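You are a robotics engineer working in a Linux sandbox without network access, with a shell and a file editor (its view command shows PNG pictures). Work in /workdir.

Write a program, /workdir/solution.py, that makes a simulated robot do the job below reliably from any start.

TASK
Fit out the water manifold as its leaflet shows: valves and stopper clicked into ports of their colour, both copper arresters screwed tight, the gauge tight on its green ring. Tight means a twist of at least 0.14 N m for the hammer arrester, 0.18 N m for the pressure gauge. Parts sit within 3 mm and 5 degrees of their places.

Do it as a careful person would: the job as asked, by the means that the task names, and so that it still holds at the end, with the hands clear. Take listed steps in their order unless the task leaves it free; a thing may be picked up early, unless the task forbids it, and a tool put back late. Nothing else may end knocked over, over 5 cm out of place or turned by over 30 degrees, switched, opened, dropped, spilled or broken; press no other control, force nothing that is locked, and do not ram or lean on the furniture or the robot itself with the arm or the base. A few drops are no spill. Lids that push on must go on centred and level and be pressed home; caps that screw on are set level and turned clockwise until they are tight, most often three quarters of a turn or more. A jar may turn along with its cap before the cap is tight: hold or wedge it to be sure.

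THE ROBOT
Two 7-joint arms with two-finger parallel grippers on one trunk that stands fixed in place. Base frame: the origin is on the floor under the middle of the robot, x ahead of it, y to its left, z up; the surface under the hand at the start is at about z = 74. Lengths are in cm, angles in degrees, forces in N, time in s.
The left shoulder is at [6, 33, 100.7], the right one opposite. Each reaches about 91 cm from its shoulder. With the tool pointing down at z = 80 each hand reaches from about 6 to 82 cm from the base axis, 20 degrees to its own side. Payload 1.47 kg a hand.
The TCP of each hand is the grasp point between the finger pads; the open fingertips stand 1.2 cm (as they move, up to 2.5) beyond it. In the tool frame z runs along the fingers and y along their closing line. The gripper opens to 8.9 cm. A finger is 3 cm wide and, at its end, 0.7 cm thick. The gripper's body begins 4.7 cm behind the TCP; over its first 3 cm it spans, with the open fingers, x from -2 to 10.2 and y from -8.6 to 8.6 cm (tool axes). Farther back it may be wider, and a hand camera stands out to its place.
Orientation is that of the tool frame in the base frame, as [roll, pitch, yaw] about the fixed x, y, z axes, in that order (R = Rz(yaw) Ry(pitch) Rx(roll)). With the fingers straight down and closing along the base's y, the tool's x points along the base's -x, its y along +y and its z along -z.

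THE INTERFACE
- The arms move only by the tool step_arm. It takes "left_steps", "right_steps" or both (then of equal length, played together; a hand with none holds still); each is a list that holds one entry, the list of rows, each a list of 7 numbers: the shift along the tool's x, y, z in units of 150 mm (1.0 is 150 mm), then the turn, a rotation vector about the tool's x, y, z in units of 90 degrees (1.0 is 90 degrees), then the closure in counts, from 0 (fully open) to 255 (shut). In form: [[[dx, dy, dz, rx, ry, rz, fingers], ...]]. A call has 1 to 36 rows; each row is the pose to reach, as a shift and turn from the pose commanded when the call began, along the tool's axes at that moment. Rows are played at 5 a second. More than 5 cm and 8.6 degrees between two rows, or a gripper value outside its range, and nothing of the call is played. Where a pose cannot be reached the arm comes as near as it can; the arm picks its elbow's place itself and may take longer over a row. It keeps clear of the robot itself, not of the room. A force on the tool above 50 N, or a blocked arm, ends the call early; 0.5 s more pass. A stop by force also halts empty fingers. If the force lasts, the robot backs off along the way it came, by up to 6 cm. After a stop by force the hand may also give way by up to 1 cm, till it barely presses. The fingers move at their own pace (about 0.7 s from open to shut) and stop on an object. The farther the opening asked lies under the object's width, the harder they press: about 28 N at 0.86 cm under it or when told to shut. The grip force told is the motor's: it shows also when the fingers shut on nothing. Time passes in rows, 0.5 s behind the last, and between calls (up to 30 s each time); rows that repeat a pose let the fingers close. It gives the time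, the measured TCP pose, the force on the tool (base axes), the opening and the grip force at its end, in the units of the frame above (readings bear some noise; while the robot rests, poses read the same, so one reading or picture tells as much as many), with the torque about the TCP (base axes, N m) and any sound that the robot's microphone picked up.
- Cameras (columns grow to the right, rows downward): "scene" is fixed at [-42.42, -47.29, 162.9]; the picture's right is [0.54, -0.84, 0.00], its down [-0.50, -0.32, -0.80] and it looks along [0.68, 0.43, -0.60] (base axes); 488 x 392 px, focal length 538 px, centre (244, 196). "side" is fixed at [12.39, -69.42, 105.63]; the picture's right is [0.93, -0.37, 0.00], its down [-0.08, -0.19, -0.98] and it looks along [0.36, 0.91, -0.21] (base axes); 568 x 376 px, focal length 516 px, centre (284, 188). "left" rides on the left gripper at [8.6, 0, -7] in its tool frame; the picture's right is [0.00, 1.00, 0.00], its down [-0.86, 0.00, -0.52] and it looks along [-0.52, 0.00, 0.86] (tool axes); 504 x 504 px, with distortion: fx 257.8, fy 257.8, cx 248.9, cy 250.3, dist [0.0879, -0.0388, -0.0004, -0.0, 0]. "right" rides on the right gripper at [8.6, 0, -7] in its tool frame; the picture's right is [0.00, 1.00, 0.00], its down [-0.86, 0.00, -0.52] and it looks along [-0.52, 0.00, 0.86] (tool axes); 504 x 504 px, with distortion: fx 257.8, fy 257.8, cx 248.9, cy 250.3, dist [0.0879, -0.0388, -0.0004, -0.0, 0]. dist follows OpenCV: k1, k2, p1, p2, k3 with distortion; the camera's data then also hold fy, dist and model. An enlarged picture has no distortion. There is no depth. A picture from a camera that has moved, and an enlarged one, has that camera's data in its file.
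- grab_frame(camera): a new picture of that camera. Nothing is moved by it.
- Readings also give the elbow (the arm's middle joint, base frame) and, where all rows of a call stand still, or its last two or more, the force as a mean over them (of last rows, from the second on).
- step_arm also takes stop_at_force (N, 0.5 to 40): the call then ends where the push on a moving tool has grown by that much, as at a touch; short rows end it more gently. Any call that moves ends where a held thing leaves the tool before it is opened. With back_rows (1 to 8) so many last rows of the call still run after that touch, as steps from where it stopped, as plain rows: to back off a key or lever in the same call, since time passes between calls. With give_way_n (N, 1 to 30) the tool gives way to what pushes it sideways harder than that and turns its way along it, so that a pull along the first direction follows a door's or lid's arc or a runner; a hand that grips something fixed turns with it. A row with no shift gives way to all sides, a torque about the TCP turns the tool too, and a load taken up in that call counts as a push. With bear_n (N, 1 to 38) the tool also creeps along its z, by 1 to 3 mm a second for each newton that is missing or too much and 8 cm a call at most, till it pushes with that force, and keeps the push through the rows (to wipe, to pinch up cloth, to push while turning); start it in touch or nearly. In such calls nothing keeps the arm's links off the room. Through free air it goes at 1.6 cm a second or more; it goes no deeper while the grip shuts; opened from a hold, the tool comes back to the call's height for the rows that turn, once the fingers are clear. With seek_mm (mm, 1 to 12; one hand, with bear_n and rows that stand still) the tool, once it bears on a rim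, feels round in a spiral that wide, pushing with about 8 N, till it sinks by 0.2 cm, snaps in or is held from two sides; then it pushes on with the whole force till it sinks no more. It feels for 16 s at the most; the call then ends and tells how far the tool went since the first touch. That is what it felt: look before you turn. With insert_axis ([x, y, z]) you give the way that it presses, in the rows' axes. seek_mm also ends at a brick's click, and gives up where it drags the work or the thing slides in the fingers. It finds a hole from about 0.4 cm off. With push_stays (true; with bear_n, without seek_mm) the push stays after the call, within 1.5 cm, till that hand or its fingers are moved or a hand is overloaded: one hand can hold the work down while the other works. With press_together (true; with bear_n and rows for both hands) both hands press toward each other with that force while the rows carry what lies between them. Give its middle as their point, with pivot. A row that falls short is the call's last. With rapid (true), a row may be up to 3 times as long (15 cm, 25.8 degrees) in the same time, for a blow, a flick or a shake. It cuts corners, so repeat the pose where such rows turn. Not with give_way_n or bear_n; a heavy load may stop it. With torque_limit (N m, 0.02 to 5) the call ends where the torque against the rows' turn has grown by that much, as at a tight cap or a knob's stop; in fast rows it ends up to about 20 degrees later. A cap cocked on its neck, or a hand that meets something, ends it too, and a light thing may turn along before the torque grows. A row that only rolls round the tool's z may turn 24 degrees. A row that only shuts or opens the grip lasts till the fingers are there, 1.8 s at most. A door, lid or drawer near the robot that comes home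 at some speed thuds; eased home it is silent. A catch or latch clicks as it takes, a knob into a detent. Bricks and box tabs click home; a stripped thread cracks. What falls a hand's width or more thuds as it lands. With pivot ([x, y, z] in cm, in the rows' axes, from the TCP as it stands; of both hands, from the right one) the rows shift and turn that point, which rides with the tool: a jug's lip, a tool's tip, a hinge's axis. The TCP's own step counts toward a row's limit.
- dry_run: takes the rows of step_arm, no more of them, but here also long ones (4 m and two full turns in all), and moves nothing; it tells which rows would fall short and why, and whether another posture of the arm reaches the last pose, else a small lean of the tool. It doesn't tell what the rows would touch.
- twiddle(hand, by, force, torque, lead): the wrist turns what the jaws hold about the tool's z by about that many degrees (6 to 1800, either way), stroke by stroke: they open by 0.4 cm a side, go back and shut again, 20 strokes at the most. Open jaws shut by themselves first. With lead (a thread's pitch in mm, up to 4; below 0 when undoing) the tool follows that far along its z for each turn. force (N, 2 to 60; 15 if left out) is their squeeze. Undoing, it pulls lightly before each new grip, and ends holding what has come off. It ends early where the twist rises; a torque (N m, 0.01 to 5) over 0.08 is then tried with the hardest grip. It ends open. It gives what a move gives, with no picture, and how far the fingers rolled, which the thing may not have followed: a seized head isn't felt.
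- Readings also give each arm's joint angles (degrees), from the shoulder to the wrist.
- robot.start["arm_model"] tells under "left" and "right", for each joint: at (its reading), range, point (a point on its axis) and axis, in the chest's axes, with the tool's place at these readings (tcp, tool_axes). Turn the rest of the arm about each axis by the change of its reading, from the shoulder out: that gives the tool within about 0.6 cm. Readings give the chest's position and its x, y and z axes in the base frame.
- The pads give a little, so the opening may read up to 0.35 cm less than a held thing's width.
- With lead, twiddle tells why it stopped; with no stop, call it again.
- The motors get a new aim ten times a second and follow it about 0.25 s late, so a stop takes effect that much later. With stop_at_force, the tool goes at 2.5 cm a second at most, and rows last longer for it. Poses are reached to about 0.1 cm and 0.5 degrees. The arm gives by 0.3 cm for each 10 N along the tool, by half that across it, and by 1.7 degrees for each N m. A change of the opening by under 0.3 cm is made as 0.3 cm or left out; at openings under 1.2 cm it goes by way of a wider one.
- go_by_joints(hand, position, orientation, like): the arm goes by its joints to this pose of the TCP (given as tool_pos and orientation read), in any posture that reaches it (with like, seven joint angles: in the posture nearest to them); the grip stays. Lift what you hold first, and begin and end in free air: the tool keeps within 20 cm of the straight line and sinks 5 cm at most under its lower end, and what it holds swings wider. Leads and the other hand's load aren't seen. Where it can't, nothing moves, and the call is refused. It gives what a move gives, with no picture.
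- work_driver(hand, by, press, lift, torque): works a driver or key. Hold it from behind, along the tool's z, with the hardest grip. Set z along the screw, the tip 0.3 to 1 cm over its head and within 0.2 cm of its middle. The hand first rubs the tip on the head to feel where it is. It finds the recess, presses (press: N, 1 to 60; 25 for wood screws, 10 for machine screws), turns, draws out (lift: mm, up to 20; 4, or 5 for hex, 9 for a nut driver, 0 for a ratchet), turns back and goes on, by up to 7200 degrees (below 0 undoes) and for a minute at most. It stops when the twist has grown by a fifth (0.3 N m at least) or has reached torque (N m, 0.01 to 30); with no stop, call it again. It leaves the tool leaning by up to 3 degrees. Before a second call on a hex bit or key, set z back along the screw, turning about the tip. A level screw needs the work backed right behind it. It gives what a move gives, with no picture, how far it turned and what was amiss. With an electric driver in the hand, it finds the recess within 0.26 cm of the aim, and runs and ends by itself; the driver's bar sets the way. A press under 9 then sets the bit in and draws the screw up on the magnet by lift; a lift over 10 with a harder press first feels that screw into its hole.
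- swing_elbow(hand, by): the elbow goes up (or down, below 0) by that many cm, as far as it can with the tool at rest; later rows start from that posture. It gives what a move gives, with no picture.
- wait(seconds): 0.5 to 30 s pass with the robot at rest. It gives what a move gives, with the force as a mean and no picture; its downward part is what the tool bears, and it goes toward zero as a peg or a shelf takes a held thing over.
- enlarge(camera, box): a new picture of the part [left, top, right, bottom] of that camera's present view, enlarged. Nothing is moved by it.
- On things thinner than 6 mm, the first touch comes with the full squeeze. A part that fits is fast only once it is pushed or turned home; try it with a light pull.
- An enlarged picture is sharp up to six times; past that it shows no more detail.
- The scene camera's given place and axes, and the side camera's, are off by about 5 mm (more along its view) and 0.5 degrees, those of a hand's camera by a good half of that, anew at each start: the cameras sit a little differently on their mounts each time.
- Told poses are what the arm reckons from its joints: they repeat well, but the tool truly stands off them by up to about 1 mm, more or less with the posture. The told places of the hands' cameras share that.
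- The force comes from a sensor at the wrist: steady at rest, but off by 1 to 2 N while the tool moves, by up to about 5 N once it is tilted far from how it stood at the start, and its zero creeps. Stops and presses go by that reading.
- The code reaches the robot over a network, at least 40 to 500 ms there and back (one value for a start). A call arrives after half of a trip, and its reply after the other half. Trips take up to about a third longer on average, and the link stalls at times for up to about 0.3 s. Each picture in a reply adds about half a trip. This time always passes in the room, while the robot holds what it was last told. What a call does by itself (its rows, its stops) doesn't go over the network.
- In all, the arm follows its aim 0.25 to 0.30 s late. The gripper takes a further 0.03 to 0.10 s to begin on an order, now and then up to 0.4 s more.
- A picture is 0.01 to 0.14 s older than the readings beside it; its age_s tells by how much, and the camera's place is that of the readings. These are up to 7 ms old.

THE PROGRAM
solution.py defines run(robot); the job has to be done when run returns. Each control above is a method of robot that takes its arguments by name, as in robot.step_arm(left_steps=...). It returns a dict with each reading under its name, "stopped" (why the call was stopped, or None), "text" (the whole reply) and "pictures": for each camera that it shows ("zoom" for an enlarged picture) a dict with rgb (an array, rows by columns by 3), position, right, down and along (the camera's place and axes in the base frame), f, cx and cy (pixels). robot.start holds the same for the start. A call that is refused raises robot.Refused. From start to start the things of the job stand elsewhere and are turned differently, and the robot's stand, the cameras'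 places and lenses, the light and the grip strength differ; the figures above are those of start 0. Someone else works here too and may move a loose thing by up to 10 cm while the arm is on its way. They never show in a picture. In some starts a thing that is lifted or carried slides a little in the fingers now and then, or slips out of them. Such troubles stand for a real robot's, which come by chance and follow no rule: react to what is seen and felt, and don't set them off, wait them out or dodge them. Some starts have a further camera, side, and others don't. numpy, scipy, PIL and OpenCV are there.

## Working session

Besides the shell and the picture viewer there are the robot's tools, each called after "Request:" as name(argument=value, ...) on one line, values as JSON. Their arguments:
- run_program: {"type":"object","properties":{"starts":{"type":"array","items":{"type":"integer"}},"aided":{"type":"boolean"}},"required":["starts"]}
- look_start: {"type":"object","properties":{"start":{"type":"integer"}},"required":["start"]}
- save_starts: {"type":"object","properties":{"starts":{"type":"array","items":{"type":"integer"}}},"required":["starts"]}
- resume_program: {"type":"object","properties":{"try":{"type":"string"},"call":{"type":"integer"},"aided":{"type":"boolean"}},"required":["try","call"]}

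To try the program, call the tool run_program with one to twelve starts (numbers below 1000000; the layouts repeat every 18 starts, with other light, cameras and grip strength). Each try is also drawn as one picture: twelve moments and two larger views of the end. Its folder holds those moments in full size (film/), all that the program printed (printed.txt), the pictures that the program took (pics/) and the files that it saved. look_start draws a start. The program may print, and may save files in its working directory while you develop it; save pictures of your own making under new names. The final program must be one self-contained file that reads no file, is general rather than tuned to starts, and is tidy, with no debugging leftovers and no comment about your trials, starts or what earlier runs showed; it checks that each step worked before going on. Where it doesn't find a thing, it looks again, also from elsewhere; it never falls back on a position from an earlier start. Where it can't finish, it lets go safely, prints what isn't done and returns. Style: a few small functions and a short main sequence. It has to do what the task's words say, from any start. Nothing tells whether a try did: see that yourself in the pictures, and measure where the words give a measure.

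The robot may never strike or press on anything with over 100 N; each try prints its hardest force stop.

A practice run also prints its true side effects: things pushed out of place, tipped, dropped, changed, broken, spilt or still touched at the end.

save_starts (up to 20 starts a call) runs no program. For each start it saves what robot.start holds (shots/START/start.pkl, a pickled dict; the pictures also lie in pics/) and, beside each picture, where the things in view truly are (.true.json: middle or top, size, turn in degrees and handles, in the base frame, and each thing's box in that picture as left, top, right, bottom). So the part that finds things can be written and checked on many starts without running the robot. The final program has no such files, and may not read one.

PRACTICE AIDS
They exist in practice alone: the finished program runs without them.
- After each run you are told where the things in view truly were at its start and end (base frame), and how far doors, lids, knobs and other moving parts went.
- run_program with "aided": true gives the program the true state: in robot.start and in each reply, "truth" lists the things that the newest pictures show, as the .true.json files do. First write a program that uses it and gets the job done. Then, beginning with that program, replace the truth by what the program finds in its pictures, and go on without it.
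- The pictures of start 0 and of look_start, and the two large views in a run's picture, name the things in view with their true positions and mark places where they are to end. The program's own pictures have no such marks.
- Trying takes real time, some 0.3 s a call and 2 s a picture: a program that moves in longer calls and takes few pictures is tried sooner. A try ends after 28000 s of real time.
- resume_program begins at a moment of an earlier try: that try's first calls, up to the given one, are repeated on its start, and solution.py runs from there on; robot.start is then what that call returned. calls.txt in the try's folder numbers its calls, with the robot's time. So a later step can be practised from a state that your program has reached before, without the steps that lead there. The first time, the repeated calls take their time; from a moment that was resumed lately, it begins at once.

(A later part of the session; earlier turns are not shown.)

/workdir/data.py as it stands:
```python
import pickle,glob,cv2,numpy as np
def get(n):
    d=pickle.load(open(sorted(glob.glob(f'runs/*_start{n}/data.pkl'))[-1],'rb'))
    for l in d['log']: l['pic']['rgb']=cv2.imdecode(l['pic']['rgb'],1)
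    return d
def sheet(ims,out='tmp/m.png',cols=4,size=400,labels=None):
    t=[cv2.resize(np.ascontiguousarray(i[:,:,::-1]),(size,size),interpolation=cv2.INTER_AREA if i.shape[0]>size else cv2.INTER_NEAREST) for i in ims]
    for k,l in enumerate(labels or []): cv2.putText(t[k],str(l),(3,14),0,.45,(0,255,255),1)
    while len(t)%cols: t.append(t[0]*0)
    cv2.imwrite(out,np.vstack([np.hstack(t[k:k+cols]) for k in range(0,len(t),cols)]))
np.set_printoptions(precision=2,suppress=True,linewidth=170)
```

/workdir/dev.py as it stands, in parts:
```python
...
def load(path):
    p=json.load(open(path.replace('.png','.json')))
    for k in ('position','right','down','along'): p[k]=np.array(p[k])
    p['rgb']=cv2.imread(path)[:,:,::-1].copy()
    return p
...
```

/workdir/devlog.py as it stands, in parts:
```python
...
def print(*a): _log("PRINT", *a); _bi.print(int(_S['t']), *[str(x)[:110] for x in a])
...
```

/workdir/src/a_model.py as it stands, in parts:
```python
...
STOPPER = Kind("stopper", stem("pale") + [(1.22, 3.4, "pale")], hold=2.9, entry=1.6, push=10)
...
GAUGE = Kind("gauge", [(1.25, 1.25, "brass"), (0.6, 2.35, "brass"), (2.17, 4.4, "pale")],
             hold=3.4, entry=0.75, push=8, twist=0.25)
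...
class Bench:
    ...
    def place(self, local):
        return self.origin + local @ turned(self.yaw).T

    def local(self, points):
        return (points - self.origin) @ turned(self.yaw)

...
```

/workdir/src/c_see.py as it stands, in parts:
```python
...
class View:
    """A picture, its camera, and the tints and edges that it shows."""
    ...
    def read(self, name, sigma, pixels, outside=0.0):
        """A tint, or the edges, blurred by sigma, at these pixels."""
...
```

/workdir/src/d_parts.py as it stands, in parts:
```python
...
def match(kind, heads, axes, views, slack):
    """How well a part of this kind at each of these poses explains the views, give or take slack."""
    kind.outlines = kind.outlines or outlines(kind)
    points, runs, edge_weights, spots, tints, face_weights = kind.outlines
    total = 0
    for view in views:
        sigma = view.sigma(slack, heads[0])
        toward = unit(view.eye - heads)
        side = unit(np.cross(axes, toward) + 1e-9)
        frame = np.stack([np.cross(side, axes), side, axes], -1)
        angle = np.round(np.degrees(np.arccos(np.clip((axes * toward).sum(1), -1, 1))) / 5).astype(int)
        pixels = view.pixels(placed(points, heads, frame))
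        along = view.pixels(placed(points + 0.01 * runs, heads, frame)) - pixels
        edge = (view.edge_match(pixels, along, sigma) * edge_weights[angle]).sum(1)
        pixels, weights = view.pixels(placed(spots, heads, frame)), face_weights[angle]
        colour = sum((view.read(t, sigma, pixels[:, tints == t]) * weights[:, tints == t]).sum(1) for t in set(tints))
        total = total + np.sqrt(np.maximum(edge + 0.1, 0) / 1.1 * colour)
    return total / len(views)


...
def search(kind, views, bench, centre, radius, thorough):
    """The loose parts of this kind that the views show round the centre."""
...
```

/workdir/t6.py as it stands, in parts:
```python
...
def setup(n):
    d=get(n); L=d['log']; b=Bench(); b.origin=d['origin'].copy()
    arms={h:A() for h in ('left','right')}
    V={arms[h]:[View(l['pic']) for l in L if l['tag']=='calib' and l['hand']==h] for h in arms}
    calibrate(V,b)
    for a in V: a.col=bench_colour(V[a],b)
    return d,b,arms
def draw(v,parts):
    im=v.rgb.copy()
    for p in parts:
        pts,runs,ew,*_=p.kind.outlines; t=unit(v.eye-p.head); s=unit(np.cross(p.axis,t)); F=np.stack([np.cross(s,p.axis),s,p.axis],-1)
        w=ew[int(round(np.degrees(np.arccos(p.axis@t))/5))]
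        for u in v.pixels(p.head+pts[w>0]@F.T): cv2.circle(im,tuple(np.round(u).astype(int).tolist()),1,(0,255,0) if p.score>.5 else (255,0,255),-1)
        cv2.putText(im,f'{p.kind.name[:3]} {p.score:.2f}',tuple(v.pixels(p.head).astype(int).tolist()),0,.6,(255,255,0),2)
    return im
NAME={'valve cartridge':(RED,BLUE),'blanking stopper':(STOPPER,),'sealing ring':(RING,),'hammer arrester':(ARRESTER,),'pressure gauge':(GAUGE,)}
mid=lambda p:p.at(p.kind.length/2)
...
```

View /workdir/start0/pics/000_scene.png

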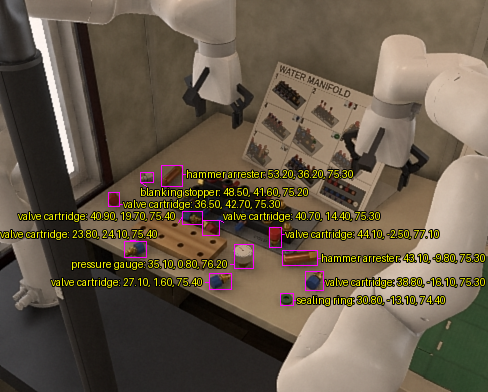

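```bash
cd /workdir; grep -n "" runs/018_start19/log.txt | sed -n '95,260p' | cut -c1-210
```

```text
95: 118.3    #72 pic32 left
96: 118.3   = <red valve [-24.63  14.58   1.41] [0.12 0.99 0.01] 0.76 err[ 0.01 -0.    0.08] tilt90/90> (0.7s)
97: 118.3   grips  <red valve [-24.63  14.58   1.41] [0.12 0.99 0.01] 0.76 err[ 0.01 -0.    0.08] tilt90/90>
98: 118.3   = [14]<left c10 [-25.6   13.24   3.04] yaw-7 tilt0 w4.7/6.1 q[22, -33, 0, 166, 0, 48, 16]> (0.2s)
99: 118.3   direct_grip [14]<left c10 [-25.6   13.24   3.04] yaw-7 tilt0 w4.7/6.1 q[22, -33, 0, 166, 0, 48, 16]> <red valve [-24.63  14.58   1.41] [0.12 0.99 0.01] 0.76 err[ 0.01 -0.    0.08] tilt90/90> <red va
100: 118.3   pick <left c10 [-25.6   13.24   3.04] yaw-7 tilt0 w4.7/6.1 q[22, -33, 0, 166, 0, 48, 16]> <red valve [-24.63  14.58   1.41] [0.12 0.99 0.01] 0.76 err[ 0.01 -0.    0.08] tilt90/90>
101: 120.8    #73 step l [-30.64   3.34  13.77] [-180.0, -30.1, 60.1] w6.07 F[-0.3, 0.1, 0.2] T-0.03   
102: 124.2    #74 go_b l [-25.59  13.24  12.08] [-179.9, -0.1, -6.8] w6.07 dq0   
103: 124.2    sight_again left <red valve [-24.63  14.58   1.41] [0.12 0.99 0.01] 0.76 err[ 0.01 -0.    0.08] tilt90/90>
104: 124.2     #75 pic33 left
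105: 124.2       one view <red valve [-24.77  14.47   1.4 ] [0.13 0.99 0.01] 0.77 err[-0.15 -0.1   0.06] tilt89/90>
106: 124.2    = True (0.1s)
107: 129.2    #76 step l [-25.59  13.24   2.99] [-179.9, 0.0, -6.8] w6.07 F[-0.4, -0.1, 0.3] T0.0 {'stop_at_force': 6}  
108: 131.1    #77 step l [-25.6   13.24   3.01] [-179.9, 0.0, -6.8] w4.62 F[-0.3, -0.1, 0.4] T-0.01   
109: 132.7    #78 step l [-25.62  13.26  12.08] [-179.9, 0.0, -6.8] w4.62 F[-0.2, -0.1, -0.3] T0.0   
110: 132.7   lay_down  left
111: 136.4    #79 go_b l [-15.57 -30.81  12.06] [-179.9, 0.2, 89.9] w4.62 dq2   
112: 141.2    #80 step l [-15.53 -30.79   3.09] [-179.9, 0.2, 89.8] w4.62 F[0.0, -0.2, 0.4] T0.0 {'stop_at_force': 4}  10 (left hand): the force on the tool changed by as much as was asked 
113: 142.3    #81 step l [-15.53 -30.79   3.08] [-179.9, 0.2, 89.8] w6.03 F[-0.3, 0.1, 0.3] T0.0   
114: 144.1    #82 step l [-15.57 -30.78  12.1 ] [-179.9, 0.2, 89.8] w6.03 F[-0.1, 0.0, 0.4] T0.0   
115: 144.1   look_closely  <red valve [-16.97 -29.99   1.48] [-1.    0.    0.01] 1.00 err[0.09 0.16 0.16] tilt90/90> False
116: 146.6    #83 go_b l [-20.16  -9.95  26.24] [-172.7, 13.3, 35.5] w6.03 dq3   
117: 149.0    #84 go_b l [-30.05  23.3   44.01] [179.9, -0.3, 0.0] w6.03 dq0   
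118: 151.1    #85 go_b r [-22.93 -33.06  17.39] [179.8, 0.1, -29.8] w8.88 dq1   
119: 151.1    #86 pic34 right
120: 153.7    #87 go_b r [-20.41 -23.62  17.3 ] [-179.8, 0.0, 0.0] w8.88 dq1   
121: 153.7    #88 pic35 right
122: 153.7   = <red valve [-16.96 -30.06   1.32] [-1.    0.01  0.01] 0.76 err[ 0.1   0.09 -0.  ] tilt90/90> (0.7s)
123: 153.7   grips  <red valve [-16.96 -30.06   1.32] [-1.    0.01  0.01] 0.76 err[ 0.1   0.09 -0.  ] tilt90/90>
124: 153.7   = [87]<right c7 [-15.52 -30.07   2.96] yaw-90 tilt0 w4.7/6.1 q[20, -10, 0, 147, 0, 43, 110]> (0.3s)
125: 153.7   direct_grip [87]<right c7 [-15.52 -30.07   2.96] yaw-90 tilt0 w4.7/6.1 q[20, -10, 0, 147, 0, 43, 110]> <red valve [-16.96 -30.06   1.32] [-1.    0.01  0.01] 0.76 err[ 0.1   0.09 -0.  ] tilt90/90> <
126: 153.7   = <right c38 [-17.48 -30.06   3.1 ] yaw-0 tilt40 w2.8/4.2 q[55, -7, 0, 167, 81, -32, -31]> (0.5s)
127: 153.7   pick <right c38 [-17.48 -30.06   3.1 ] yaw-0 tilt40 w2.8/4.2 q[55, -7, 0, 167, 81, -32, -31]> <red valve [-16.96 -30.06   1.32] [-1.    0.01  0.01] 0.76 err[ 0.1   0.09 -0.  ] tilt90/90>
128: 157.5    #89 step r [-20.44 -23.54  17.31] [-179.8, 0.0, 0.0] w4.25 F[0.0, 0.1, 0.3] T-0.01   
129: 160.2    #90 go_b r [-17.47 -30.03  12.02] [-179.9, -40.1, -0.2] w4.25 dq3   
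130: 160.2    sight_again right <red valve [-16.96 -30.06   1.32] [-1.    0.01  0.01] 0.76 err[ 0.1   0.09 -0.  ] tilt90/90>
131: 160.2     #91 pic36 right
132: 160.2       one view <red valve [-16.95 -30.12   1.3 ] [-1.   -0.    0.01] 0.80 err[ 0.11  0.03 -0.02] tilt90/90>
133: 160.2    = True (0.2s)
134: 165.2    #92 step r [-17.49 -30.03   3.05] [-180.0, -40.2, -0.3] w4.25 F[1.2, -0.4, 0.6] T0.06 {'stop_at_force': 6}  
135: 166.9    #93 step r [-17.49 -30.02   3.07] [-179.9, -40.2, -0.3] w2.63 F[1.3, -0.3, 1.0] T0.06   
136: 168.6    #94 step r [-17.49 -30.07  12.09] [-179.9, -40.1, -0.3] w2.63 F[1.0, -0.5, 0.1] T0.06   
137: 168.6   insert right <red valve [ 3.4  13.35  7.78] [0. 0. 1.] 1.00 err[  4.91 -12.09   4.92] tilt0/90>
138: 168.6    REFUSED go_by_joints it found no way there; nothing moved
139: 168.6   PRINT red valve, attempt 1: it found no way there; nothing moved
140: 168.6   lay_down  right
141: 173.7    #96 step r [-17.57 -29.96   3.19] [-179.8, -40.6, 0.0] w2.63 F[1.0, -0.3, 0.2] T0.05 {'stop_at_force': 4}  
142: 174.8    #97 step r [-17.57 -29.97   3.21] [-179.8, -40.6, 0.0] w4.03 F[1.0, -0.4, 0.7] T0.05   
143: 176.4    #98 step r [-17.54 -30.02  12.16] [-179.7, -40.6, 0.1] w4.03 F[1.3, -0.6, 0.5] T0.08   
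144: 176.4   look_closely  <red valve [-17.03 -29.96   1.44] [-1. -0. -0.] 1.00 err[ 0.03 -0.    0.13] tilt90/90> False
145: 178.8    #99 go_b r [-17.55 -39.63  15.32] [-179.9, -15.0, 29.8] w4.03 dq0   
146: 180.2    #100 step r [-17.52 -39.61  15.32] [-180.0, -14.9, 29.8] w8.88 F[0.2, -0.2, 0.2] T0.02   
147: 180.2    #101 pic37 right
148: 182.0    #102 go_b r [-25.32 -31.78  15.36] [179.7, -15.1, 60.1] w8.88 dq1   
149: 182.0    #103 pic38 right
150: 182.0   = <red valve [-17.05 -29.93   1.37] [-1.    0.    0.06] 0.77 err[ 0.    0.02 -0.02] tilt87/90> (0.6s)
151: 182.0   grips  <red valve [-17.05 -29.93   1.37] [-1.    0.    0.06] 0.77 err[ 0.    0.02 -0.02] tilt87/90>
152: 182.0   = [90]<right c7 [-15.62 -29.93   2.94] yaw-90 tilt0 w4.7/6.1 q[20, -10, 0, 147, 0, 43, 111]> (0.2s)
153: 182.0   direct_grip [90]<right c7 [-15.62 -29.93   2.94] yaw-90 tilt0 w4.7/6.1 q[20, -10, 0, 147, 0, 43, 111]> <red valve [-17.05 -29.93   1.37] [-1.    0.    0.06] 0.77 err[ 0.    0.02 -0.02] tilt87/90> <
154: 182.0   = <right c38 [-17.58 -29.93   3.16] yaw-0 tilt40 w2.8/4.2 q[56, -7, 0, 167, 82, -32, -32]> (0.2s)
155: 182.0   pick <right c38 [-17.58 -29.93   3.16] yaw-0 tilt40 w2.8/4.2 q[56, -7, 0, 167, 82, -32, -32]> <red valve [-17.05 -29.93   1.37] [-1.    0.    0.06] 0.77 err[ 0.    0.02 -0.02] tilt87/90>
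156: 184.6    #104 step r [-25.28 -31.85  15.31] [180.0, -15.2, 59.9] w4.25 F[-0.6, -0.6, 0.2] T-0.01   
157: 187.2    #105 go_b r [-17.65 -29.91  12.1 ] [180.0, -40.0, 0.0] w4.25 dq3   
158: 187.2    sight_again right <red valve [-17.05 -29.93   1.37] [-1.    0.    0.06] 0.77 err[ 0.    0.02 -0.02] tilt87/90>
159: 187.2     #106 pic39 right
160: 187.2       one view <red valve [-16.98 -29.94   1.38] [-1.    0.    0.03] 0.74 err[0.08 0.01 0.02] tilt88/90>
161: 187.2    = True (0.1s)
162: 192.1    #107 step r [-17.56 -29.9    3.17] [179.9, -40.1, -0.1] w4.25 F[1.0, -0.5, 0.8] T0.06 {'stop_at_force': 6}  
163: 193.5    #108 step r [-17.6  -29.92   3.16] [179.9, -40.0, 0.0] w2.63 F[0.9, -0.6, 0.8] T0.07   
164: 195.1    #109 step r [-17.64 -29.93  12.19] [-180.0, -39.9, -0.1] w2.63 F[1.2, -0.7, 0.0] T0.06   
165: 195.1   insert right <red valve [ 3.4  13.35  7.78] [0. 0. 1.] 1.00 err[  4.91 -12.09   4.92] tilt0/90>
166: 195.1    REFUSED go_by_joints it found no way there; nothing moved
167: 195.1   PRINT red valve, attempt 2: it found no way there; nothing moved
168: 195.1   lay_down  right
169: 196.8    #111 go_b r [-17.64 -30.01  12.23] [-179.9, -43.2, 0.0] w2.63 dq4   
170: 201.2    #112 step r [-17.71 -30.04   3.18] [-179.9, -43.2, 0.1] w2.63 F[1.3, -0.7, 0.5] T0.08 {'stop_at_force': 4}  
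171: 202.4    #113 step r [-17.72 -30.02   3.18] [-179.8, -43.2, 0.1] w4.03 F[1.1, -0.7, 0.7] T0.09   
172: 204.2    #114 step r [-17.64 -29.97  12.2 ] [-179.8, -43.2, 0.1] w4.03 F[1.0, -0.4, 0.6] T0.05   
173: 204.2   look_closely  <red valve [-17.07 -30.04   1.43] [-1. -0. -0.] 1.00 err[-0.01  0.02  0.12] tilt90/90> False
174: 206.7    #115 go_b r [-17.6  -39.73  15.32] [179.9, -15.0, 30.2] w4.03 dq1   
175: 208.1    #116 step r [-17.56 -39.68  15.31] [179.9, -14.9, 30.2] w8.88 F[-0.2, -0.4, 0.2] T0.03   
176: 208.1    #117 pic40 right
177: 210.0    #118 go_b r [-25.3  -31.92  15.36] [179.7, -14.8, 60.0] w8.88 dq1   
178: 210.0    #119 pic41 right
179: 210.0   = <red valve [-17.05 -29.99   1.42] [-1.   -0.    0.04] 0.78 err[0.01 0.07 0.04] tilt87/90> (0.8s)
180: 210.0   grips  <red valve [-17.05 -29.99   1.42] [-1.   -0.    0.04] 0.78 err[0.01 0.07 0.04] tilt87/90>
181: 210.0   = [89]<right c7 [-15.61 -29.99   3.  ] yaw-90 tilt0 w4.7/6.1 q[20, -10, 0, 147, 0, 43, 110]> (0.3s)
182: 210.0   direct_grip [89]<right c7 [-15.61 -29.99   3.  ] yaw-90 tilt0 w4.7/6.1 q[20, -10, 0, 147, 0, 43, 110]> <red valve [-17.05 -29.99   1.42] [-1.   -0.    0.04] 0.78 err[0.01 0.07 0.04] tilt87/90> <red
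183: 210.0   = <right c38 [-17.57 -29.99   3.2 ] yaw0 tilt40 w2.8/4.2 q[55, -8, 0, 168, 81, -32, -32]> (0.2s)
184: 210.0   pick <right c38 [-17.57 -29.99   3.2 ] yaw0 tilt40 w2.8/4.2 q[55, -8, 0, 168, 81, -32, -32]> <red valve [-17.05 -29.99   1.42] [-1.   -0.    0.04] 0.78 err[0.01 0.07 0.04] tilt87/90>
185: 212.9    #120 step r [-25.33 -31.93  15.31] [-180.0, -14.8, 59.9] w4.25 F[-0.5, -0.6, 0.1] T-0.01   
186: 215.4    #121 go_b r [-17.59 -29.98  12.19] [-179.6, -40.0, 0.2] w4.22 dq3   
187: 215.4    sight_again right <red valve [-17.05 -29.99   1.42] [-1.   -0.    0.04] 0.78 err[0.01 0.07 0.04] tilt87/90>
188: 215.4     #122 pic42 right
189: 215.4       one view <red valve [-16.98 -29.97   1.41] [-1.   -0.    0.03] 0.76 err[0.08 0.08 0.06] tilt88/90>
190: 215.4    = True (0.2s)
191: 220.4    #123 step r [-17.53 -29.97   3.24] [-179.8, -40.0, 0.1] w4.22 F[1.1, -0.5, 0.8] T0.06 {'stop_at_force': 6}  
192: 221.6    #124 step r [-17.55 -30.     3.24] [-179.8, -40.0, 0.1] w2.63 F[1.0, -0.5, 0.9] T0.06   
193: 223.2    #125 step r [-17.62 -29.94  12.23] [-179.7, -40.0, 0.1] w2.63 F[1.2, -0.6, 0.6] T0.07   
194: 223.2   insert right <red valve [ 3.4  13.35  7.78] [0. 0. 1.] 1.00 err[  4.91 -12.09   4.92] tilt0/90>
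195: 223.2    REFUSED go_by_joints it found no way there; nothing moved
196: 223.2   PRINT red valve, attempt 3: it found no way there; nothing moved
197: 223.2   lay_down  right
198: 225.1    #127 go_b r [-17.59 -30.    12.25] [179.9, -42.5, 0.1] w2.63 dq4   
199: 229.5    #128 step r [-17.65 -29.96   3.27] [179.9, -42.5, 0.1] w2.63 F[0.9, -0.8, 1.6] T0.07 {'stop_at_force': 4}  
200: 230.7    #129 step r [-17.64 -29.95   3.26] [-180.0, -42.5, 0.1] w4.03 F[1.3, -0.6, 0.9] T0.08   
201: 232.2    #130 step r [-17.63 -29.98  12.24] [-179.9, -42.5, 0.1] w4.03 F[0.9, -1.0, 0.7] T0.1   
202: 232.2   look_closely  <red valve [-17.07 -29.96   1.47] [-1. -0.  0.] 1.00 err[-0.01 -0.01  0.16] tilt90/90> False
203: 234.7    #131 go_b r [-17.64 -39.66  15.35] [-179.9, -14.9, 29.9] w4.03 dq1   
204: 236.1    #132 step r [-17.52 -39.6   15.34] [-179.9, -14.8, 29.9] w8.88 F[0.0, -0.3, 0.3] T0.02   
205: 236.1    #133 pic43 right
206: 237.9    #134 go_b r [-25.31 -31.79  15.34] [179.6, -15.0, 59.9] w8.88 dq1   
207: 237.9    #135 pic44 right
208: 237.9   = <red valve [-17.01 -29.92   1.41] [-1.    0.    0.04] 0.78 err[0.04 0.02 0.04] tilt88/90> (0.6s)
209: 237.9   grips  <red valve [-17.01 -29.92   1.41] [-1.    0.    0.04] 0.78 err[0.04 0.02 0.04] tilt88/90>
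210: 237.9   = [91]<right c7 [-15.58 -29.93   3.  ] yaw-90 tilt0 w4.7/6.1 q[20, -10, 0, 147, 0, 43, 111]> (0.2s)
211: 237.9   direct_grip [91]<right c7 [-15.58 -29.93   3.  ] yaw-90 tilt0 w4.7/6.1 q[20, -10, 0, 147, 0, 43, 111]> <red valve [-17.01 -29.92   1.41] [-1.    0.    0.04] 0.78 err[0.04 0.02 0.04] tilt88/90> <red
212: 237.9   = <right c38 [-17.54 -29.92   3.19] yaw-0 tilt40 w2.8/4.2 q[55, -7, 0, 167, 82, -32, -32]> (0.2s)
213: 237.9   pick <right c38 [-17.54 -29.92   3.19] yaw-0 tilt40 w2.8/4.2 q[55, -7, 0, 167, 82, -32, -32]> <red valve [-17.01 -29.92   1.41] [-1.    0.    0.04] 0.78 err[0.04 0.02 0.04] tilt88/90>
214: 240.8    #136 step r [-25.28 -31.83  15.32] [179.9, -15.1, 60.3] w4.25 F[-0.5, -0.6, 0.3] T0.01   
215: 243.4    #137 go_b r [-17.53 -29.89  12.16] [-179.9, -39.9, -0.4] w4.25 dq3   
216: 243.4    sight_again right <red valve [-17.01 -29.92   1.41] [-1.    0.    0.04] 0.78 err[0.04 0.02 0.04] tilt88/90>
217: 243.4     #138 pic45 right
218: 243.4       one view <red valve [-16.98 -29.94   1.41] [-1.   -0.    0.03] 0.76 err[0.08 0.01 0.05] tilt88/90>
219: 243.4    = True (0.2s)
220: 248.3    #139 step r [-17.49 -29.85   3.18] [180.0, -39.9, -0.4] w4.25 F[1.1, -0.4, 0.6] T0.06 {'stop_at_force': 6}  
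221: 250.2    #140 step r [-17.51 -29.87   3.2 ] [180.0, -39.9, -0.3] w2.63 F[1.3, -0.6, 0.9] T0.05   
222: 251.8    #141 step r [-17.59 -29.89  12.14] [-179.9, -39.8, -0.3] w2.63 F[1.1, -0.6, 0.1] T0.06   
223: 251.8   insert right <red valve [ 3.4  13.35  7.78] [0. 0. 1.] 1.00 err[  4.91 -12.09   4.92] tilt0/90>
224: 251.8    REFUSED go_by_joints it found no way there; nothing moved
225: 251.8   PRINT red valve, attempt 4: it found no way there; nothing moved
226: 251.8   lay_down  right
227: 253.6    #143 go_b r [-17.58 -29.98  12.21] [179.8, -42.2, 0.3] w2.63 dq4   
228: 257.9    #144 step r [-17.57 -30.02   3.21] [179.9, -42.2, 0.2] w2.63 F[1.1, -0.3, 0.5] T0.06 {'stop_at_force': 4}  
229: 259.2    #145 step r [-17.57 -30.03   3.22] [179.9, -42.1, 0.2] w4.03 F[1.2, -0.3, 0.9] T0.06   
230: 260.8    #146 step r [-17.58 -29.93  12.3 ] [-179.9, -42.1, 0.2] w4.03 F[1.1, -0.7, 0.6] T0.06   
231: 260.8   look_closely  <red valve [-17.   -30.02   1.44] [-1. -0. -0.] 1.00 err[-0.14  0.03  0.23] tilt90/83> False
232: 263.2    #147 go_b r [-17.49 -39.66  15.28] [-179.9, -15.1, 30.1] w4.03 dq1   
233: 264.6    #148 step r [-17.52 -39.65  15.31] [-180.0, -14.8, 30.2] w8.88 F[-0.1, -0.3, 0.3] T0.0   
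234: 264.6    #149 pic46 right
235: 266.4    #150 go_b r [-25.24 -31.85  15.27] [179.8, -14.8, 60.1] w8.88 dq0   
236: 266.4    #151 pic47 right
237: 266.4   = <red valve [-16.78 -30.03   1.41] [-0.99 -0.01  0.12] 0.78 err[0.07 0.03 0.01] tilt83/83> (0.8s)
238: 266.4   grips  <red valve [-16.78 -30.03   1.41] [-0.99 -0.01  0.12] 0.78 err[0.07 0.03 0.01] tilt83/83>
239: 266.4   = [91]<right c7 [-15.35 -30.02   2.88] yaw-90 tilt0 w4.7/6.1 q[20, -9, 0, 147, 0, 43, 110]> (0.3s)
240: 266.4   direct_grip [91]<right c7 [-15.35 -30.02   2.88] yaw-90 tilt0 w4.7/6.1 q[20, -9, 0, 147, 0, 43, 110]> <red valve [-16.78 -30.03   1.41] [-0.99 -0.01  0.12] 0.78 err[0.07 0.03 0.01] tilt83/83> <red 
241: 266.4   = <right c37 [-17.3  -30.03   3.19] yaw0 tilt40 w2.8/4.2 q[54, -8, 0, 167, 80, -32, -32]> (0.2s)
242: 266.4   pick <right c37 [-17.3  -30.03   3.19] yaw0 tilt40 w2.8/4.2 q[54, -8, 0, 167, 80, -32, -32]> <red valve [-16.78 -30.03   1.41] [-0.99 -0.01  0.12] 0.78 err[0.07 0.03 0.01] tilt83/83>
243: 269.3    #152 step r [-25.27 -31.89  15.34] [-179.9, -14.8, 60.0] w4.25 F[-0.4, -0.5, 0.4] T-0.01   
244: 271.8    #153 go_b r [-17.29 -30.02  12.15] [179.9, -40.2, 0.4] w4.25 dq2   
245: 271.8    sight_again right <red valve [-16.78 -30.03   1.41] [-0.99 -0.01  0.12] 0.78 err[0.07 0.03 0.01] tilt83/83>
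246: 271.8     #154 pic48 right
247: 271.8       one view <red valve [-16.76 -29.98   1.4 ] [-0.99 -0.    0.12] 0.77 err[0.09 0.08 0.01] tilt83/83>
248: 271.8    = True (0.1s)
249: 276.7    #155 step r [-17.27 -30.05   3.2 ] [179.9, -40.2, 0.4] w4.25 F[1.1, -0.5, 0.8] T0.07 {'stop_at_force': 6}  
250: 278.1    #156 step r [-17.29 -30.07   3.19] [179.8, -40.2, 0.4] w2.63 F[1.0, -0.7, 0.9] T0.06   
251: 279.7    #157 step r [-17.39 -29.97  12.19] [179.9, -40.1, 0.4] w2.63 F[1.3, -0.3, 0.0] T0.05   
252: 279.7   insert right <red valve [ 3.4  13.35  7.78] [0. 0. 1.] 1.00 err[  4.91 -12.09   4.92] tilt0/90>
253: 279.7    REFUSED go_by_joints it found no way there; nothing moved
254: 279.7   PRINT red valve, attempt 5: it found no way there; nothing moved
255: 279.7   lay_down  right
256: 281.6    #159 go_b r [-17.69 -29.99  12.15] [179.8, -47.4, 0.0] w2.63 dq4   
257: 286.0    #160 step r [-17.71 -29.93   3.14] [179.8, -47.4, 0.0] w2.63 F[1.2, -0.5, 0.5] T0.07 {'stop_at_force': 4}  
258: 287.2    #161 step r [-17.72 -29.95   3.15] [179.8, -47.4, 0.0] w3.44 F[1.2, -0.6, 0.9] T0.09   
259: 289.0    #162 step r [-17.72 -29.99  12.13] [179.9, -47.3, 0.1] w3.44 F[1.3, -0.5, 0.3] T0.06   
260: 289.0   look_closely  <red valve [-16.98 -29.94   1.43] [-1.  0. -0.] 1.00 err[0.08 0.11 0.12] tilt90/90> False
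```

```bash
cd /workdir; cat > lg.sh <<'E'
#!/bin/bash
# lg.sh RUN FROM TO [width]: compact log between times
awk -v a=$2 -v b=$3 '$1+0>=a && $1+0<=b' runs/$1/log.txt | grep -v -E "^ *[0-9.]+ +(#[0-9]+ pic|grips|direct_grip|sight_again|look_closely|= True)" | sed -E 's/ +/ /g; s/\[ /[/g; s/, /,/g; s/ q\[[^]]*\]//; s/red valve/R/g; s/blue valve/B/g; s/\{.stop_at_force.: ([0-9]+)\}/saf\1/; s/[0-9]+ \((left|right) hand\): the force on the tool changed by as much as was asked/STOP/' | cut -c1-${4:-170}
E
chmod +x lg.sh; grep -n -E "insert|PRINT" runs/018_start21/log.txt | cut -c1-60 | head -12; awk '/ insert /{c++} c==1' runs/018_start21/log.txt | head -24 | sed -E 's/ +/ /g' | cut -c1-230; cat e2.py | head -50
```

```text
121: 133.2   insert left <red valve [ 3.4  13.35  7.78] [0. 
194: 215.3   insert left <red valve [3.4  8.15 7.78] [0. 0. 
234: 254.8   insert left <red valve [ 3.4  -2.25  7.78] [0. 
274: 293.7   insert left <stopper [3.4  2.95 6.49] [0. 0. 1.
277: 295.7   PRINT stopper, attempt 1: it found no way there
305: 328.6   insert right <stopper [3.4  2.95 6.49] [0. 0. 1
617: 670.1   PRINT stopper, attempt 3: the gauge slipped out
855: 977.9   PRINT stopper, attempt 4: there is no way to gr
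1146:1354.7   PRINT stopper, attempt 5: the stopper is not w
1295:1548.4   PRINT stopper, attempt 6: there is no way to g
1624:1961.2   PRINT stopper, attempt 7: the stopper is not w
1764:2148.3   PRINT stopper, attempt 8: the stopper was not 
 133.2 insert left <red valve [ 3.4 13.35 7.78] [0. 0. 1.] 1.00 err[ 5.51 -8.65 5. ] tilt0/78>
 135.6 #87 go_b l [-3.57 16.56 13.9 ] [-169.0, -26.6, -29.9] w2.83 dq2 
 137.2 #88 go_b l [ 2.12 13.72 17.84] [-179.8, -52.9, -15.4] w2.83 dq12 
 137.2 sight_held left
 137.2 #89 pic38 left
 137.2 one view <red valve [ 3.52 13.21 16.48] [ 0.04 -0.01 1. ] 0.88 err[ 0.06 -0.18 -0.29] tilt3/0>
 137.2 = <red valve [-0.19 0. 2. ] [ 0.82 -0. -0.57] 1.00> <red valve [ 3.55 13.33 16.48] [ 0.04 -0.01 1. ] 1.00 err[ 0.1 -0.05 -0.29] tilt3/0>
 138.9 #90 go_b l [ 1.87 13.77 18.04] [-179.8, -55.3, -15.2] w2.83 dq12 
 142.5 #91 step l [ 1.89 13.73 11.04] [-179.8, -55.4, -15.3] w2.83 F[-0.4, 0.0, -0.4] T0.01 {'stop_at_force': 4} 
 149.3 #92 step l [ 1.7 13.85 8.96] [180.0, -62.0, -15.2] w2.83 F[-0.3, -0.4, 1.1] T0.02 {'bear_n': 30, 'seek_mm': 4} row 2 (left hand): it sank and bears again, or is held from two sides 
 150.5 #93 step l [ 1.7 13.85 8.95] [180.0, -62.0, -15.2] w4.2 F[-0.4, 0.1, 0.0] T0.0 
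 152.8 #94 step l [ 1.8 13.81 17.92] [180.0, -62.0, -15.2] w4.2 F[-0.3, 0.2, 0.0] T-0.02 
 152.8 = False (0.4s)
 152.8 is_on_seat left <red valve [ 3.4 13.35 7.78] [0. 0. 1.] 1.00 err[ 0.11 -0.05 -0.5 ] tilt0/2>
 152.8 sight_again left <red valve [ 3.4 13.35 7.78] [0. 0. 1.] 1.00 err[ 0.11 -0.05 -0.5 ] tilt0/2>
 152.8 #95 pic39 left
 152.8 one view <red valve [ 3.38 13.29 7.78] [-0. 0.01 1. ] 0.89 err[ 0.09 -0.12 -0.5 ] tilt1/2>
 152.8 = True (0.2s)
 152.8 = True (0.2s)
 152.8 press [ 3.4 13.35 8.67] 30
 154.8 #96 step l [ 1.8 13.83 17.92] [180.0, -62.0, -15.2] w0.0 F[-0.4, 0.1, -0.1] T-0.01 
 158.0 #97 go_b l [ 3.47 13.33 20.57] [-179.9, 0.0, 0.0] w0.0 dq1 
 162.7 #98 step l [ 3.48 13.36 11.64] [-179.9, 0.0, 0.0] w0.0 F[0.1, -0.2, 0.9] T0.0 {'stop_at_force': 3} 11 (left hand): the force on the tool changed by as much as was asked 
 166.0 #99 step l [ 3.57 13.3 11.13] [-179.9, 0.1, 0.0] w0.0 F[-11.9, 2.8, 30.3] T-0.02 {'bear_n': 30} snap

LIT={'arm_model': {'left': {'at': [-42.28, -35.02, 24.04, 128.13, 13.59, 84.63, 156.48], 'range': [[-175.0, 175.0], [-116.0, 118.0], [-175.0, 175.0], [-3.0, 181.0], [-175.0, 175.0], [-95.0, 178.0], [-175.0, 175.0]], 'point': [[6.0, 33.0, 0.0], [6.0, 33.0, 0.0], [-6.44, 21.69, 23.99], [-2.1, 22.75, 26.75], [30.55, 34.96, 31.05], [30.55, 34.96, 31.05], [37.52, 37.99, 21.35]], 'axis': [[0.0, 0.0, -1.0], [-0.6727, 0.7399, 0.0], [0.4246, 0.3861, -0.8189], [-0.3675, 0.9001, 0.2338], [-0.9131, -0.397, 0.0933], [-0.3988, 0.9171, -0.0001], [-0.0003, -0.0001, 1.0]], 'slides': [False, False, False, False, False, False, False], 'tcp': [37.52, 37.99, 6.37], 'tool_axes': [[-1.0, 0.0003, -0.0003], [0.0003, 1.0, 0.0001], [0.0003, 0.0001, -1.0]]}, 'right': {'at': [38.53, 14.74, 5.93, 85.56, -1.52, 79.75, -135.43], 'range': [[-175.0, 175.0], [-116.0, 118.0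], [-175.0, 175.0], [-3.0, 181.0], [-175.0, 175.0], [-95.0, 178.0], [-175.0, 175.0]], 'point': [[6.0, -33.0, 0.0], [6.0, -33.0, 0.0], [11.83, -28.36, 28.34], [15.44, -24.79, 27.01], [40.59, -0.33, 28.56], [40.59, -0.33, 28.56], [46.01, 5.0, 18.86]], 'axis': [[0.0, 0.0, 1.0], [-0.6229, 0.7823, 0.0], [0.199, 0.1584, 0.9671], [-0.6977, 0.7159, 0.0263], [0.7015, 0.6902, -0.1774], [-0.7013, 0.7129, 0.0002], [0.0002, 0.0006, -1.0]], 'slides': [False, False, False, False, False, False, False], 'tcp': [46.02, 5.01, 3.88], 'tool_axes': [[-1.0, 0.0006, -0.0002], [0.0006, 1.0, 0.0006], [0.0002, 0.0006, -1.0]]}}, 'chest axes': [[1.0, 0.0, 0.0], [0.0, 1.0, 0.0], [0.0, 0.0, 1.0]], 'chest position': [0.01, 0.01, 100.68]}
LENS={'left': {'position': [28.94, 37.99, 114.09], 'right': [0.001, 1.0, -0.0005], 'down': [0.8554, -0.0006, 0.5181], 'along': [0.5181, -0.001, -0.8554]}, 'right': {'position': [37.37, 4.97, 111.53], 'right': [0.0011, 1.0, -0.0003], 'down': [0.8555, -0.0007, 0.5179], 'along': [0.5179, -0.0008, -0.8555]}}
np.set_printoptions(precision=1,suppress=True)
def run(robot):
    class R: 
        start={**robot.start,**LIT,'pictures':{h:{k:np.array(v) for k,v in l.items()} for h,l in LENS.items()}}
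    b=Bench(); b.origin=np.array([61,9.6,74.]); arms=[Arm(R,s,b) for s in ('left','right')]; arms[0].other,arms[1].other=arms[::-1]
    b.columns=[Solid(a.chain.shoulder+8*UP,0,(0,0),7.5) for a in arms]
    a=arms[0]; a.robot=robot; a.opening=0
    a.held=Part(BLUE,b.place(np.array([-11.54,16.14,11.98])),np.array([-.75,-.02,.66])).pinched(a.place,a.axes)
    q0=a.q.copy(); print(q0)
    def go(q):
        p,ax=(v[0] for v in a.chain.forward(q[None])[:2])
        try: a.note(robot.go_by_joints(hand='left',position=p.tolist(),orientation=Rotation.from_matrix(ax).as_euler('xyz',degrees=True).tolist(),like=q.tolist())); return 'ok%d'%np.abs(a.q-q).max()
        except robot.Refused as e: return 'NO '+str(e)[:22]
    ws=sorted(layings(a,a),key=lambda w:w.cost)
    for w in ws[:14]:
        rt=a.route(w.posture); path=np.linspace(a.q,rt[0],21); tcp,ax=a.chain.forward(path)[:2]
        stray=np.linalg.norm(tcp-np.linspace(tcp[0],tcp[-1],21),axis=1).max(); sag=min(tcp[0,2],tcp[-1,2])-tcp[:,2].min()
        r=go(rt[0]); 
        if r[0]=='N': r+=' half:'+go(path[10])+' '+go(rt[0])
        print(len(rt),rt[0].round().astype(int),'z%.0f stray%.0f sag%.1f tilt%.0f'%(tcp[-1,2],stray,sag,np.degrees(np.arcsin(ax[-1,2,0]))),r,'back',go(q0),a.width)
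        if np.abs(a.q-q0).max()>15: break
```

```bash
cd /workdir; grep -E " pick |one view.*\[ *-?[0-9.]+ +-?[0-9.]+ +1[0-9]\.|seek_mm|PRINT" runs/018_start23/log.txt | sed -E 's/ +/ /g; s/\[ /[/g; s/, /,/g; s/ q\[[^]]*\]//; s/red valve/R/g; s/blue valve/B/g; s/F\[.*seek_mm.: 4\} row [0-9]+ .[a-z]+ hand.//' | cut -c1-170 | head -48
```

```text
 98.2 pick <left c16 [-16.79 28.14 3.12] yaw116 tilt30 w2.8/4.2> <R [-17.18 28.95 1.67] [0.42 -0.87 0.24] 0.76 err[0.07 0.01 -0.01] tilt76/78>
 113.2 one view <R [3.58 13.03 16.63] [0.01 -0.06 1. ] 0.76 err[0.11 -0.19 -0.04] tilt3/2>
 123.1 #84 step l [2.72 14.62 8.86] [-178.9,52.4,119.6] w2.85 : it sank and bears again,or is held from two sides snap
 130.9 pick <left c39 [-10.46 24.77 3.25] yaw130 tilt-25 w2.8/4.2> <R [-10.43 24.74 1.42] [-0.64 0.77 0.05] 0.76 err[0.04 0.03 0.01] tilt87/90>
 146.1 one view <R [3.56 8.74 16.25] [0.02 -0.25 0.97] 0.79 err[0.08 1. -0.47] tilt15/3>
 159.6 #104 step l [2.7 5.02 8.58] [-179.9,-50.8,76.4] w2.64 : it sank and bears again,or is held from two sides 
 162.3 one view <R [3.35 8.21 16.77] [0. -0.07 1. ] 0.82 err[0.6 0.71 -0.7 ] tilt4/17>
 172.0 #109 step l [1.1 6.17 8.57] [-179.7,-47.3,45.9] w2.64 : it sank and bears again,or is held from two sides 
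 174.6 one view <R [3.68 8.26 16.6 ] [0.02 0.03 1. ] 0.78 err[1. 0.22 -1.07] tilt2/24>
 182.5 #114 step l [0.36 7.37 8.53] [-179.3,-48.3,15.2] w2.64 : it sank and bears again,or is held from two sides 
 183.7 PRINT R,attempt 1: the R did not go in
 200.9 pick <left c31 [-20.07 -23.71 3.15] yaw-165 tilt45 w2.8/4.2> <R [-20.72 -23.89 1.42] [0.96 0.26 0.04] 0.76 err[0.03 -0.07 0.02] tilt88/90>
 218.7 one view <R [3.53 8.53 16.39] [-0.02 -0.04 1. ] 0.67 err[0.11 0.28 -0.08] tilt2/1>
 228.8 #136 step l [2.95 6.38 8.78] [179.6,42.5,-104.2] w2.64 : it sank and bears again,or is held from two sides snap
 244.1 pick <left c7 [-11.45 16.15 4.68] yaw1 tilt-5 w2.8/4.2> <B [-11.54 16.15 2.99] [-0.75 -0.01 0.66] 0.78 err[0.1 -0.04 0.01] tilt49/50>
 256.4 PRINT R,attempt 1: it found no way there; nothing moved
 256.4 PRINT R,attempt 2: it found no way there; nothing moved
 256.4 PRINT R,attempt 3: it found no way there; nothing moved
 256.4 PRINT R,attempt 4: it found no way there; nothing moved
 256.4 PRINT R,attempt 5: it found no way there; nothing moved
 256.4 PRINT R,attempt 6: it found no way there; nothing moved
 256.4 PRINT R,attempt 7: it found no way there; nothing moved
 256.4 PRINT R,attempt 8: it found no way there; nothing moved
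 256.4 PRINT Stopped: the R could not be fitted. Not fitted: R,stopper,B,B,B,B,ring,arrester,arrester,gauge
 256.4 PRINT END fitted 2 pics 51 cpu 29 real 474
```

```bash
cd /workdir; cat > t13.py <<'E'
"""close-look accuracy on run-016 data"""
from t6 import *
import collections,json
if __name__=='__main__':
  T=collections.defaultdict(list)
  for n in range(18):
    seen={}
    for f in glob.glob(f'shots/{n}/pics/*.true.json'):
        for t in json.load(open(f))['things']:
            if t['name'] in NAME: seen[tuple(np.round(t['centre'],0))]=t
    for t in seen.values(): T[t['name']].append((int(t.get('tilt',0)),round(t['centre'][2]-74,1)))
  for k,v in T.items(): print(k,sorted(collections.Counter(v).items()))
E
python t13.py; grep -h -m3 "seek_mm" -r runs/01[0-5]*/printed.txt | head -5; grep -h -i "since the first" -r runs/*/printed.txt runs/*/calls.txt | head -5 | cut -c1-400; ls runs/018_start21 runs/018_start21/pics | head -20
```

```text
sealing ring [((0, 0.4), 18)]
valve cartridge [((0, 2.9), 1), ((0, 3.1), 6), ((50, 2.0), 1), ((78, 1.3), 24), ((83, 1.2), 1), ((87, 1.3), 1), ((90, 1.3), 23), ((90, 1.4), 56), ((90, 2.2), 6), ((91, 1.5), 2), ((93, 1.4), 3), ((101, 1.8), 1), ((102, 1.9), 1)]
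blanking stopper [((90, 1.1), 3), ((90, 1.2), 15)]
hammer arrester [((0, 3.9), 1), ((90, 1.2), 1), ((90, 1.3), 32), ((91, 1.3), 2)]
pressure gauge [((0, 2.2), 18)]
seek t 59.2 p [52.29  0.7  81.66] o [179.7, 45.5, -160.7] F [-1.8 -1.4  1.1] T [-0.09, 0.05, -0.05] w 0.0 g 22.5 q [29, 22, 6, 121, -125, 15, -45] STOP ['the right tool went since the first touch: [-0.57, -0.36, -0.67]', 'stopped in row 5 (right hand): it sank and bears again, or is held from two sides; the commanded pose is now the measured one']
seek t 28.2 p [47.62 -3.78 81.22] o [179.8, 0.1, 0.0] F [-0.4  0.   1.1] T [-0.05, -0.02, 0.01] w 2.67 g 27.6 q [34, 20, 1, 119, -1, 42, 36] STOP ['the right tool went since the first touch: [-0.2, -0.35, -1.5]', 'stopped in row 5 (right hand): it sank and bears again, or is held from two sides; the commanded pose is now the measured one']
seek t 58.3 p [47.7  -3.89 84.64] o [-180.0, -0.6, -30.1] F [-0.6 -0.4  1. ] T [0.0, -0.09, -0.01] w 4.32 g 28.2 q [34, 16, 1, 118, -1, 46, 66] STOP ['the right tool went since the first touch: [-0.1, -0.25, -0.19]', 'stopped in row 5 (right hand): it sank and bears again, or is held from two sides; the commanded pose is now the measured one']
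seek t 180.0 p [52.9   3.25 81.78] o [179.6, 45.3, 129.6] F [0.5 0.1 1.6] T [0.19, 0.23, -0.08] w 0.0 g 20.8 q [37, 20, -4, 125, 125, 15, 43] STOP ['the left tool went since the first touch: [-0.47, 0.44, -0.64]', 'stopped in row 5 (left hand): it sank and bears again, or is held from two sides; the commanded pose is now the measured one']
seek t 28.9 p [53.61  0.16 84.97] o [179.9, 46.2, -119.9] F [-0.2  0.3  0.2] T [0.02, -0.02, 0.02] w 2.48 g 27.7 q [30, 18, 5, 123, 102, 18, 57] STOP ['the right tool went since the first touch: [-0.21, -0.21, -0.98]', 'stopped in row 2 (right hand): it sank and bears again, or is held from two sides; the commanded pose is now the measured one']
runs/018_start21:
calls.txt
film
film.png
log.txt
pics
printed.txt
solution.py

runs/018_start21/pics:
000_left.json
000_left.png
000_right.json
000_right.png
000_scene.json
000_scene.png
000_side.json
000_side.png
001_zoom.json
001_zoom.png
```

```bash
cd /workdir; python - <<'E'
import re
p='src/d_parts.py'; s=open(p).read()
s=s.replace('''        total = total + np.sqrt(np.maximum(edge + 0.1, 0) / 1.1 * colour)''','''        total = total + np.sqrt(np.maximum(edge + 0.1, 0) / 1.1 * colour)''')
open(p,'w').write(s)
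E
cat > t14.py <<'E'
"""stopper/gauge scores, true and phantom, on run-016 data"""
from t6 import *
import os
if os.environ.get('PATCH'): exec(open(os.environ['PATCH']).read())
ims=[]
for n in map(int,sys.argv[1:]):
    d,b,arms=setup(n); out=[]; ph=[]
    for what,R in (('tile',10.5),('part',6)):
        L=[l for l in d['log'] if l['tag'][0]==what]; key=lambda l:(tuple(l['tag'][2]) if what=='part' else l['tag'],l['hand'])
        for tag in dict.fromkeys(map(key,L)):
            g=[l for l in L if key(l)==tag][:2]
            if len(g)<2: continue
            c=np.array(tag[0]) if what=='part' else b.place(np.array([*tag[0][1:],1.3]))
            vs=[View(l['pic'],arms[l['hand']].col,arms[l['hand']].eye_error) for l in g]
            for kind,name in ((STOPPER,'blanking stopper'),(GAUGE,'pressure gauge')):
                t=[t for t in d['truth'] if t['name']==name][0]; found=False
                for p in search(kind,vs,b,c,R,False):
                    e=mid(p)-t['centre']
                    if np.linalg.norm(e)<1.2:
                        found=True; out.append(f"{kind.name[0]}{what[0]} {p.score:.2f} e{np.linalg.norm(e):.2f} t{np.degrees(np.arccos(p.axis[2])):.0f}")
                        if kind is STOPPER and what=='part' and np.hypot(*(c-t['centre'])[:2])<1: ims+=[draw(v,[p]) for v in vs]
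                    else:
                        o=min(d['truth'],key=lambda t:np.linalg.norm(mid(p)-t['centre'])); on=o['name'][:5] if np.linalg.norm(mid(p)-o['centre'])<3 else b.local(p.head).round(0)
                        ph.append(f"{kind.name[0]}{what[0]}{p.score:.2f}@{on}")
                if not found and np.abs(c-t['centre'])[:2].max()<R-3.5: out.append(f'{kind.name[0]}{what[0]} MISSED')
    print(n,' | '.join(sorted(out))); print('   ph',' '.join(ph))
sheet(ims[:18],cols=6,size=260)
E
time python t14.py 18 19 20 21 22 23 24 25 26
```

```text
18 gp 0.83 e0.13 t1 | gt 0.73 e0.11 t1 | sp 0.67 e0.12 t90 | st 0.52 e0.06 t90 | st 0.68 e0.03 t86
   ph st0.55@press st0.59@press st0.49@press st0.51@press sp0.60@press sp0.66@press sp0.60@press sp0.62@press sp0.52@press
19 gp 0.81 e0.11 t2 | gt 0.59 e0.14 t1 | gt 0.61 e0.15 t2 | sp 0.66 e0.18 t85 | st 0.56 e0.96 t32 | st 0.57 e0.20 t86 | st 0.72 e0.17 t86
   ph st0.51@press st0.55@press st0.52@press st0.50@press st0.58@press st0.51@press st0.51@press sp0.63@press sp0.61@press sp0.57@press sp0.57@press
20 gp 0.81 e0.10 t1 | gt 0.57 e0.10 t0 | gt 0.64 e0.17 t5 | sp 0.68 e0.08 t86 | st 0.62 e0.07 t85 | st 0.64 e0.08 t89
   ph st0.56@press st0.59@press st0.51@press st0.52@press st0.55@press st0.50@press sp0.62@press sp0.57@press sp0.63@press sp0.62@press sp0.50@press
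21 gp 0.78 e0.15 t3 | gt 0.66 e0.18 t6 | sp 0.69 e0.20 t85 | sp 0.81 e0.20 t86 | st 0.71 e0.17 t89
   ph st0.52@press st0.61@press st0.57@press st0.52@[-14.  38.   8.] st0.51@[-16.  40.   5.] st0.51@[-16.  40.   6.] sp0.56@press sp0.54@press sp0.58@press
22 gp 0.78 e0.09 t0 | gt 0.49 e0.17 t3 | gt 0.70 e0.04 t2 | sp 0.79 e0.08 t87 | st 0.50 e0.10 t91 | st 0.71 e0.09 t89
   ph st0.60@press st0.54@press st0.58@press st0.48@press st0.49@[-3. 18.  8.] sp0.52@[ -9. -13.   5.] sp0.52@[ -8. -12.   4.] sp0.53@[ -9. -13.   4.] sp0.66@press sp0.66@press sp0.59@press sp0.65@press sp0.65@press
23 gp 0.82 e0.04 t1 | gt 0.78 e0.07 t2 | sp 0.72 e0.09 t86 | st 0.50 e0.11 t89 | st 0.65 e0.05 t85 | st 0.70 e0.10 t88
   ph st0.55@press st0.57@press st0.55@press sp0.50@press sp0.54@press sp0.69@press sp0.63@press sp0.69@press sp0.70@pressTraceback (most recent call last):
  File "/workdir/t14.py", line 7, in <module>
    d,b,arms=setup(n); out=[]; ph=[]
             ~~~~~^^^
  File "/workdir/t6.py", line 9, in setup
    calibrate(V,b)
    ~~~~~~~~~^^^^^
  File "<string>", line 646, in calibrate
t6.Trouble: the manifold's ports were not seen clearly

real	1m18.197s
user	1m14.175s
sys	0m2.457s
```

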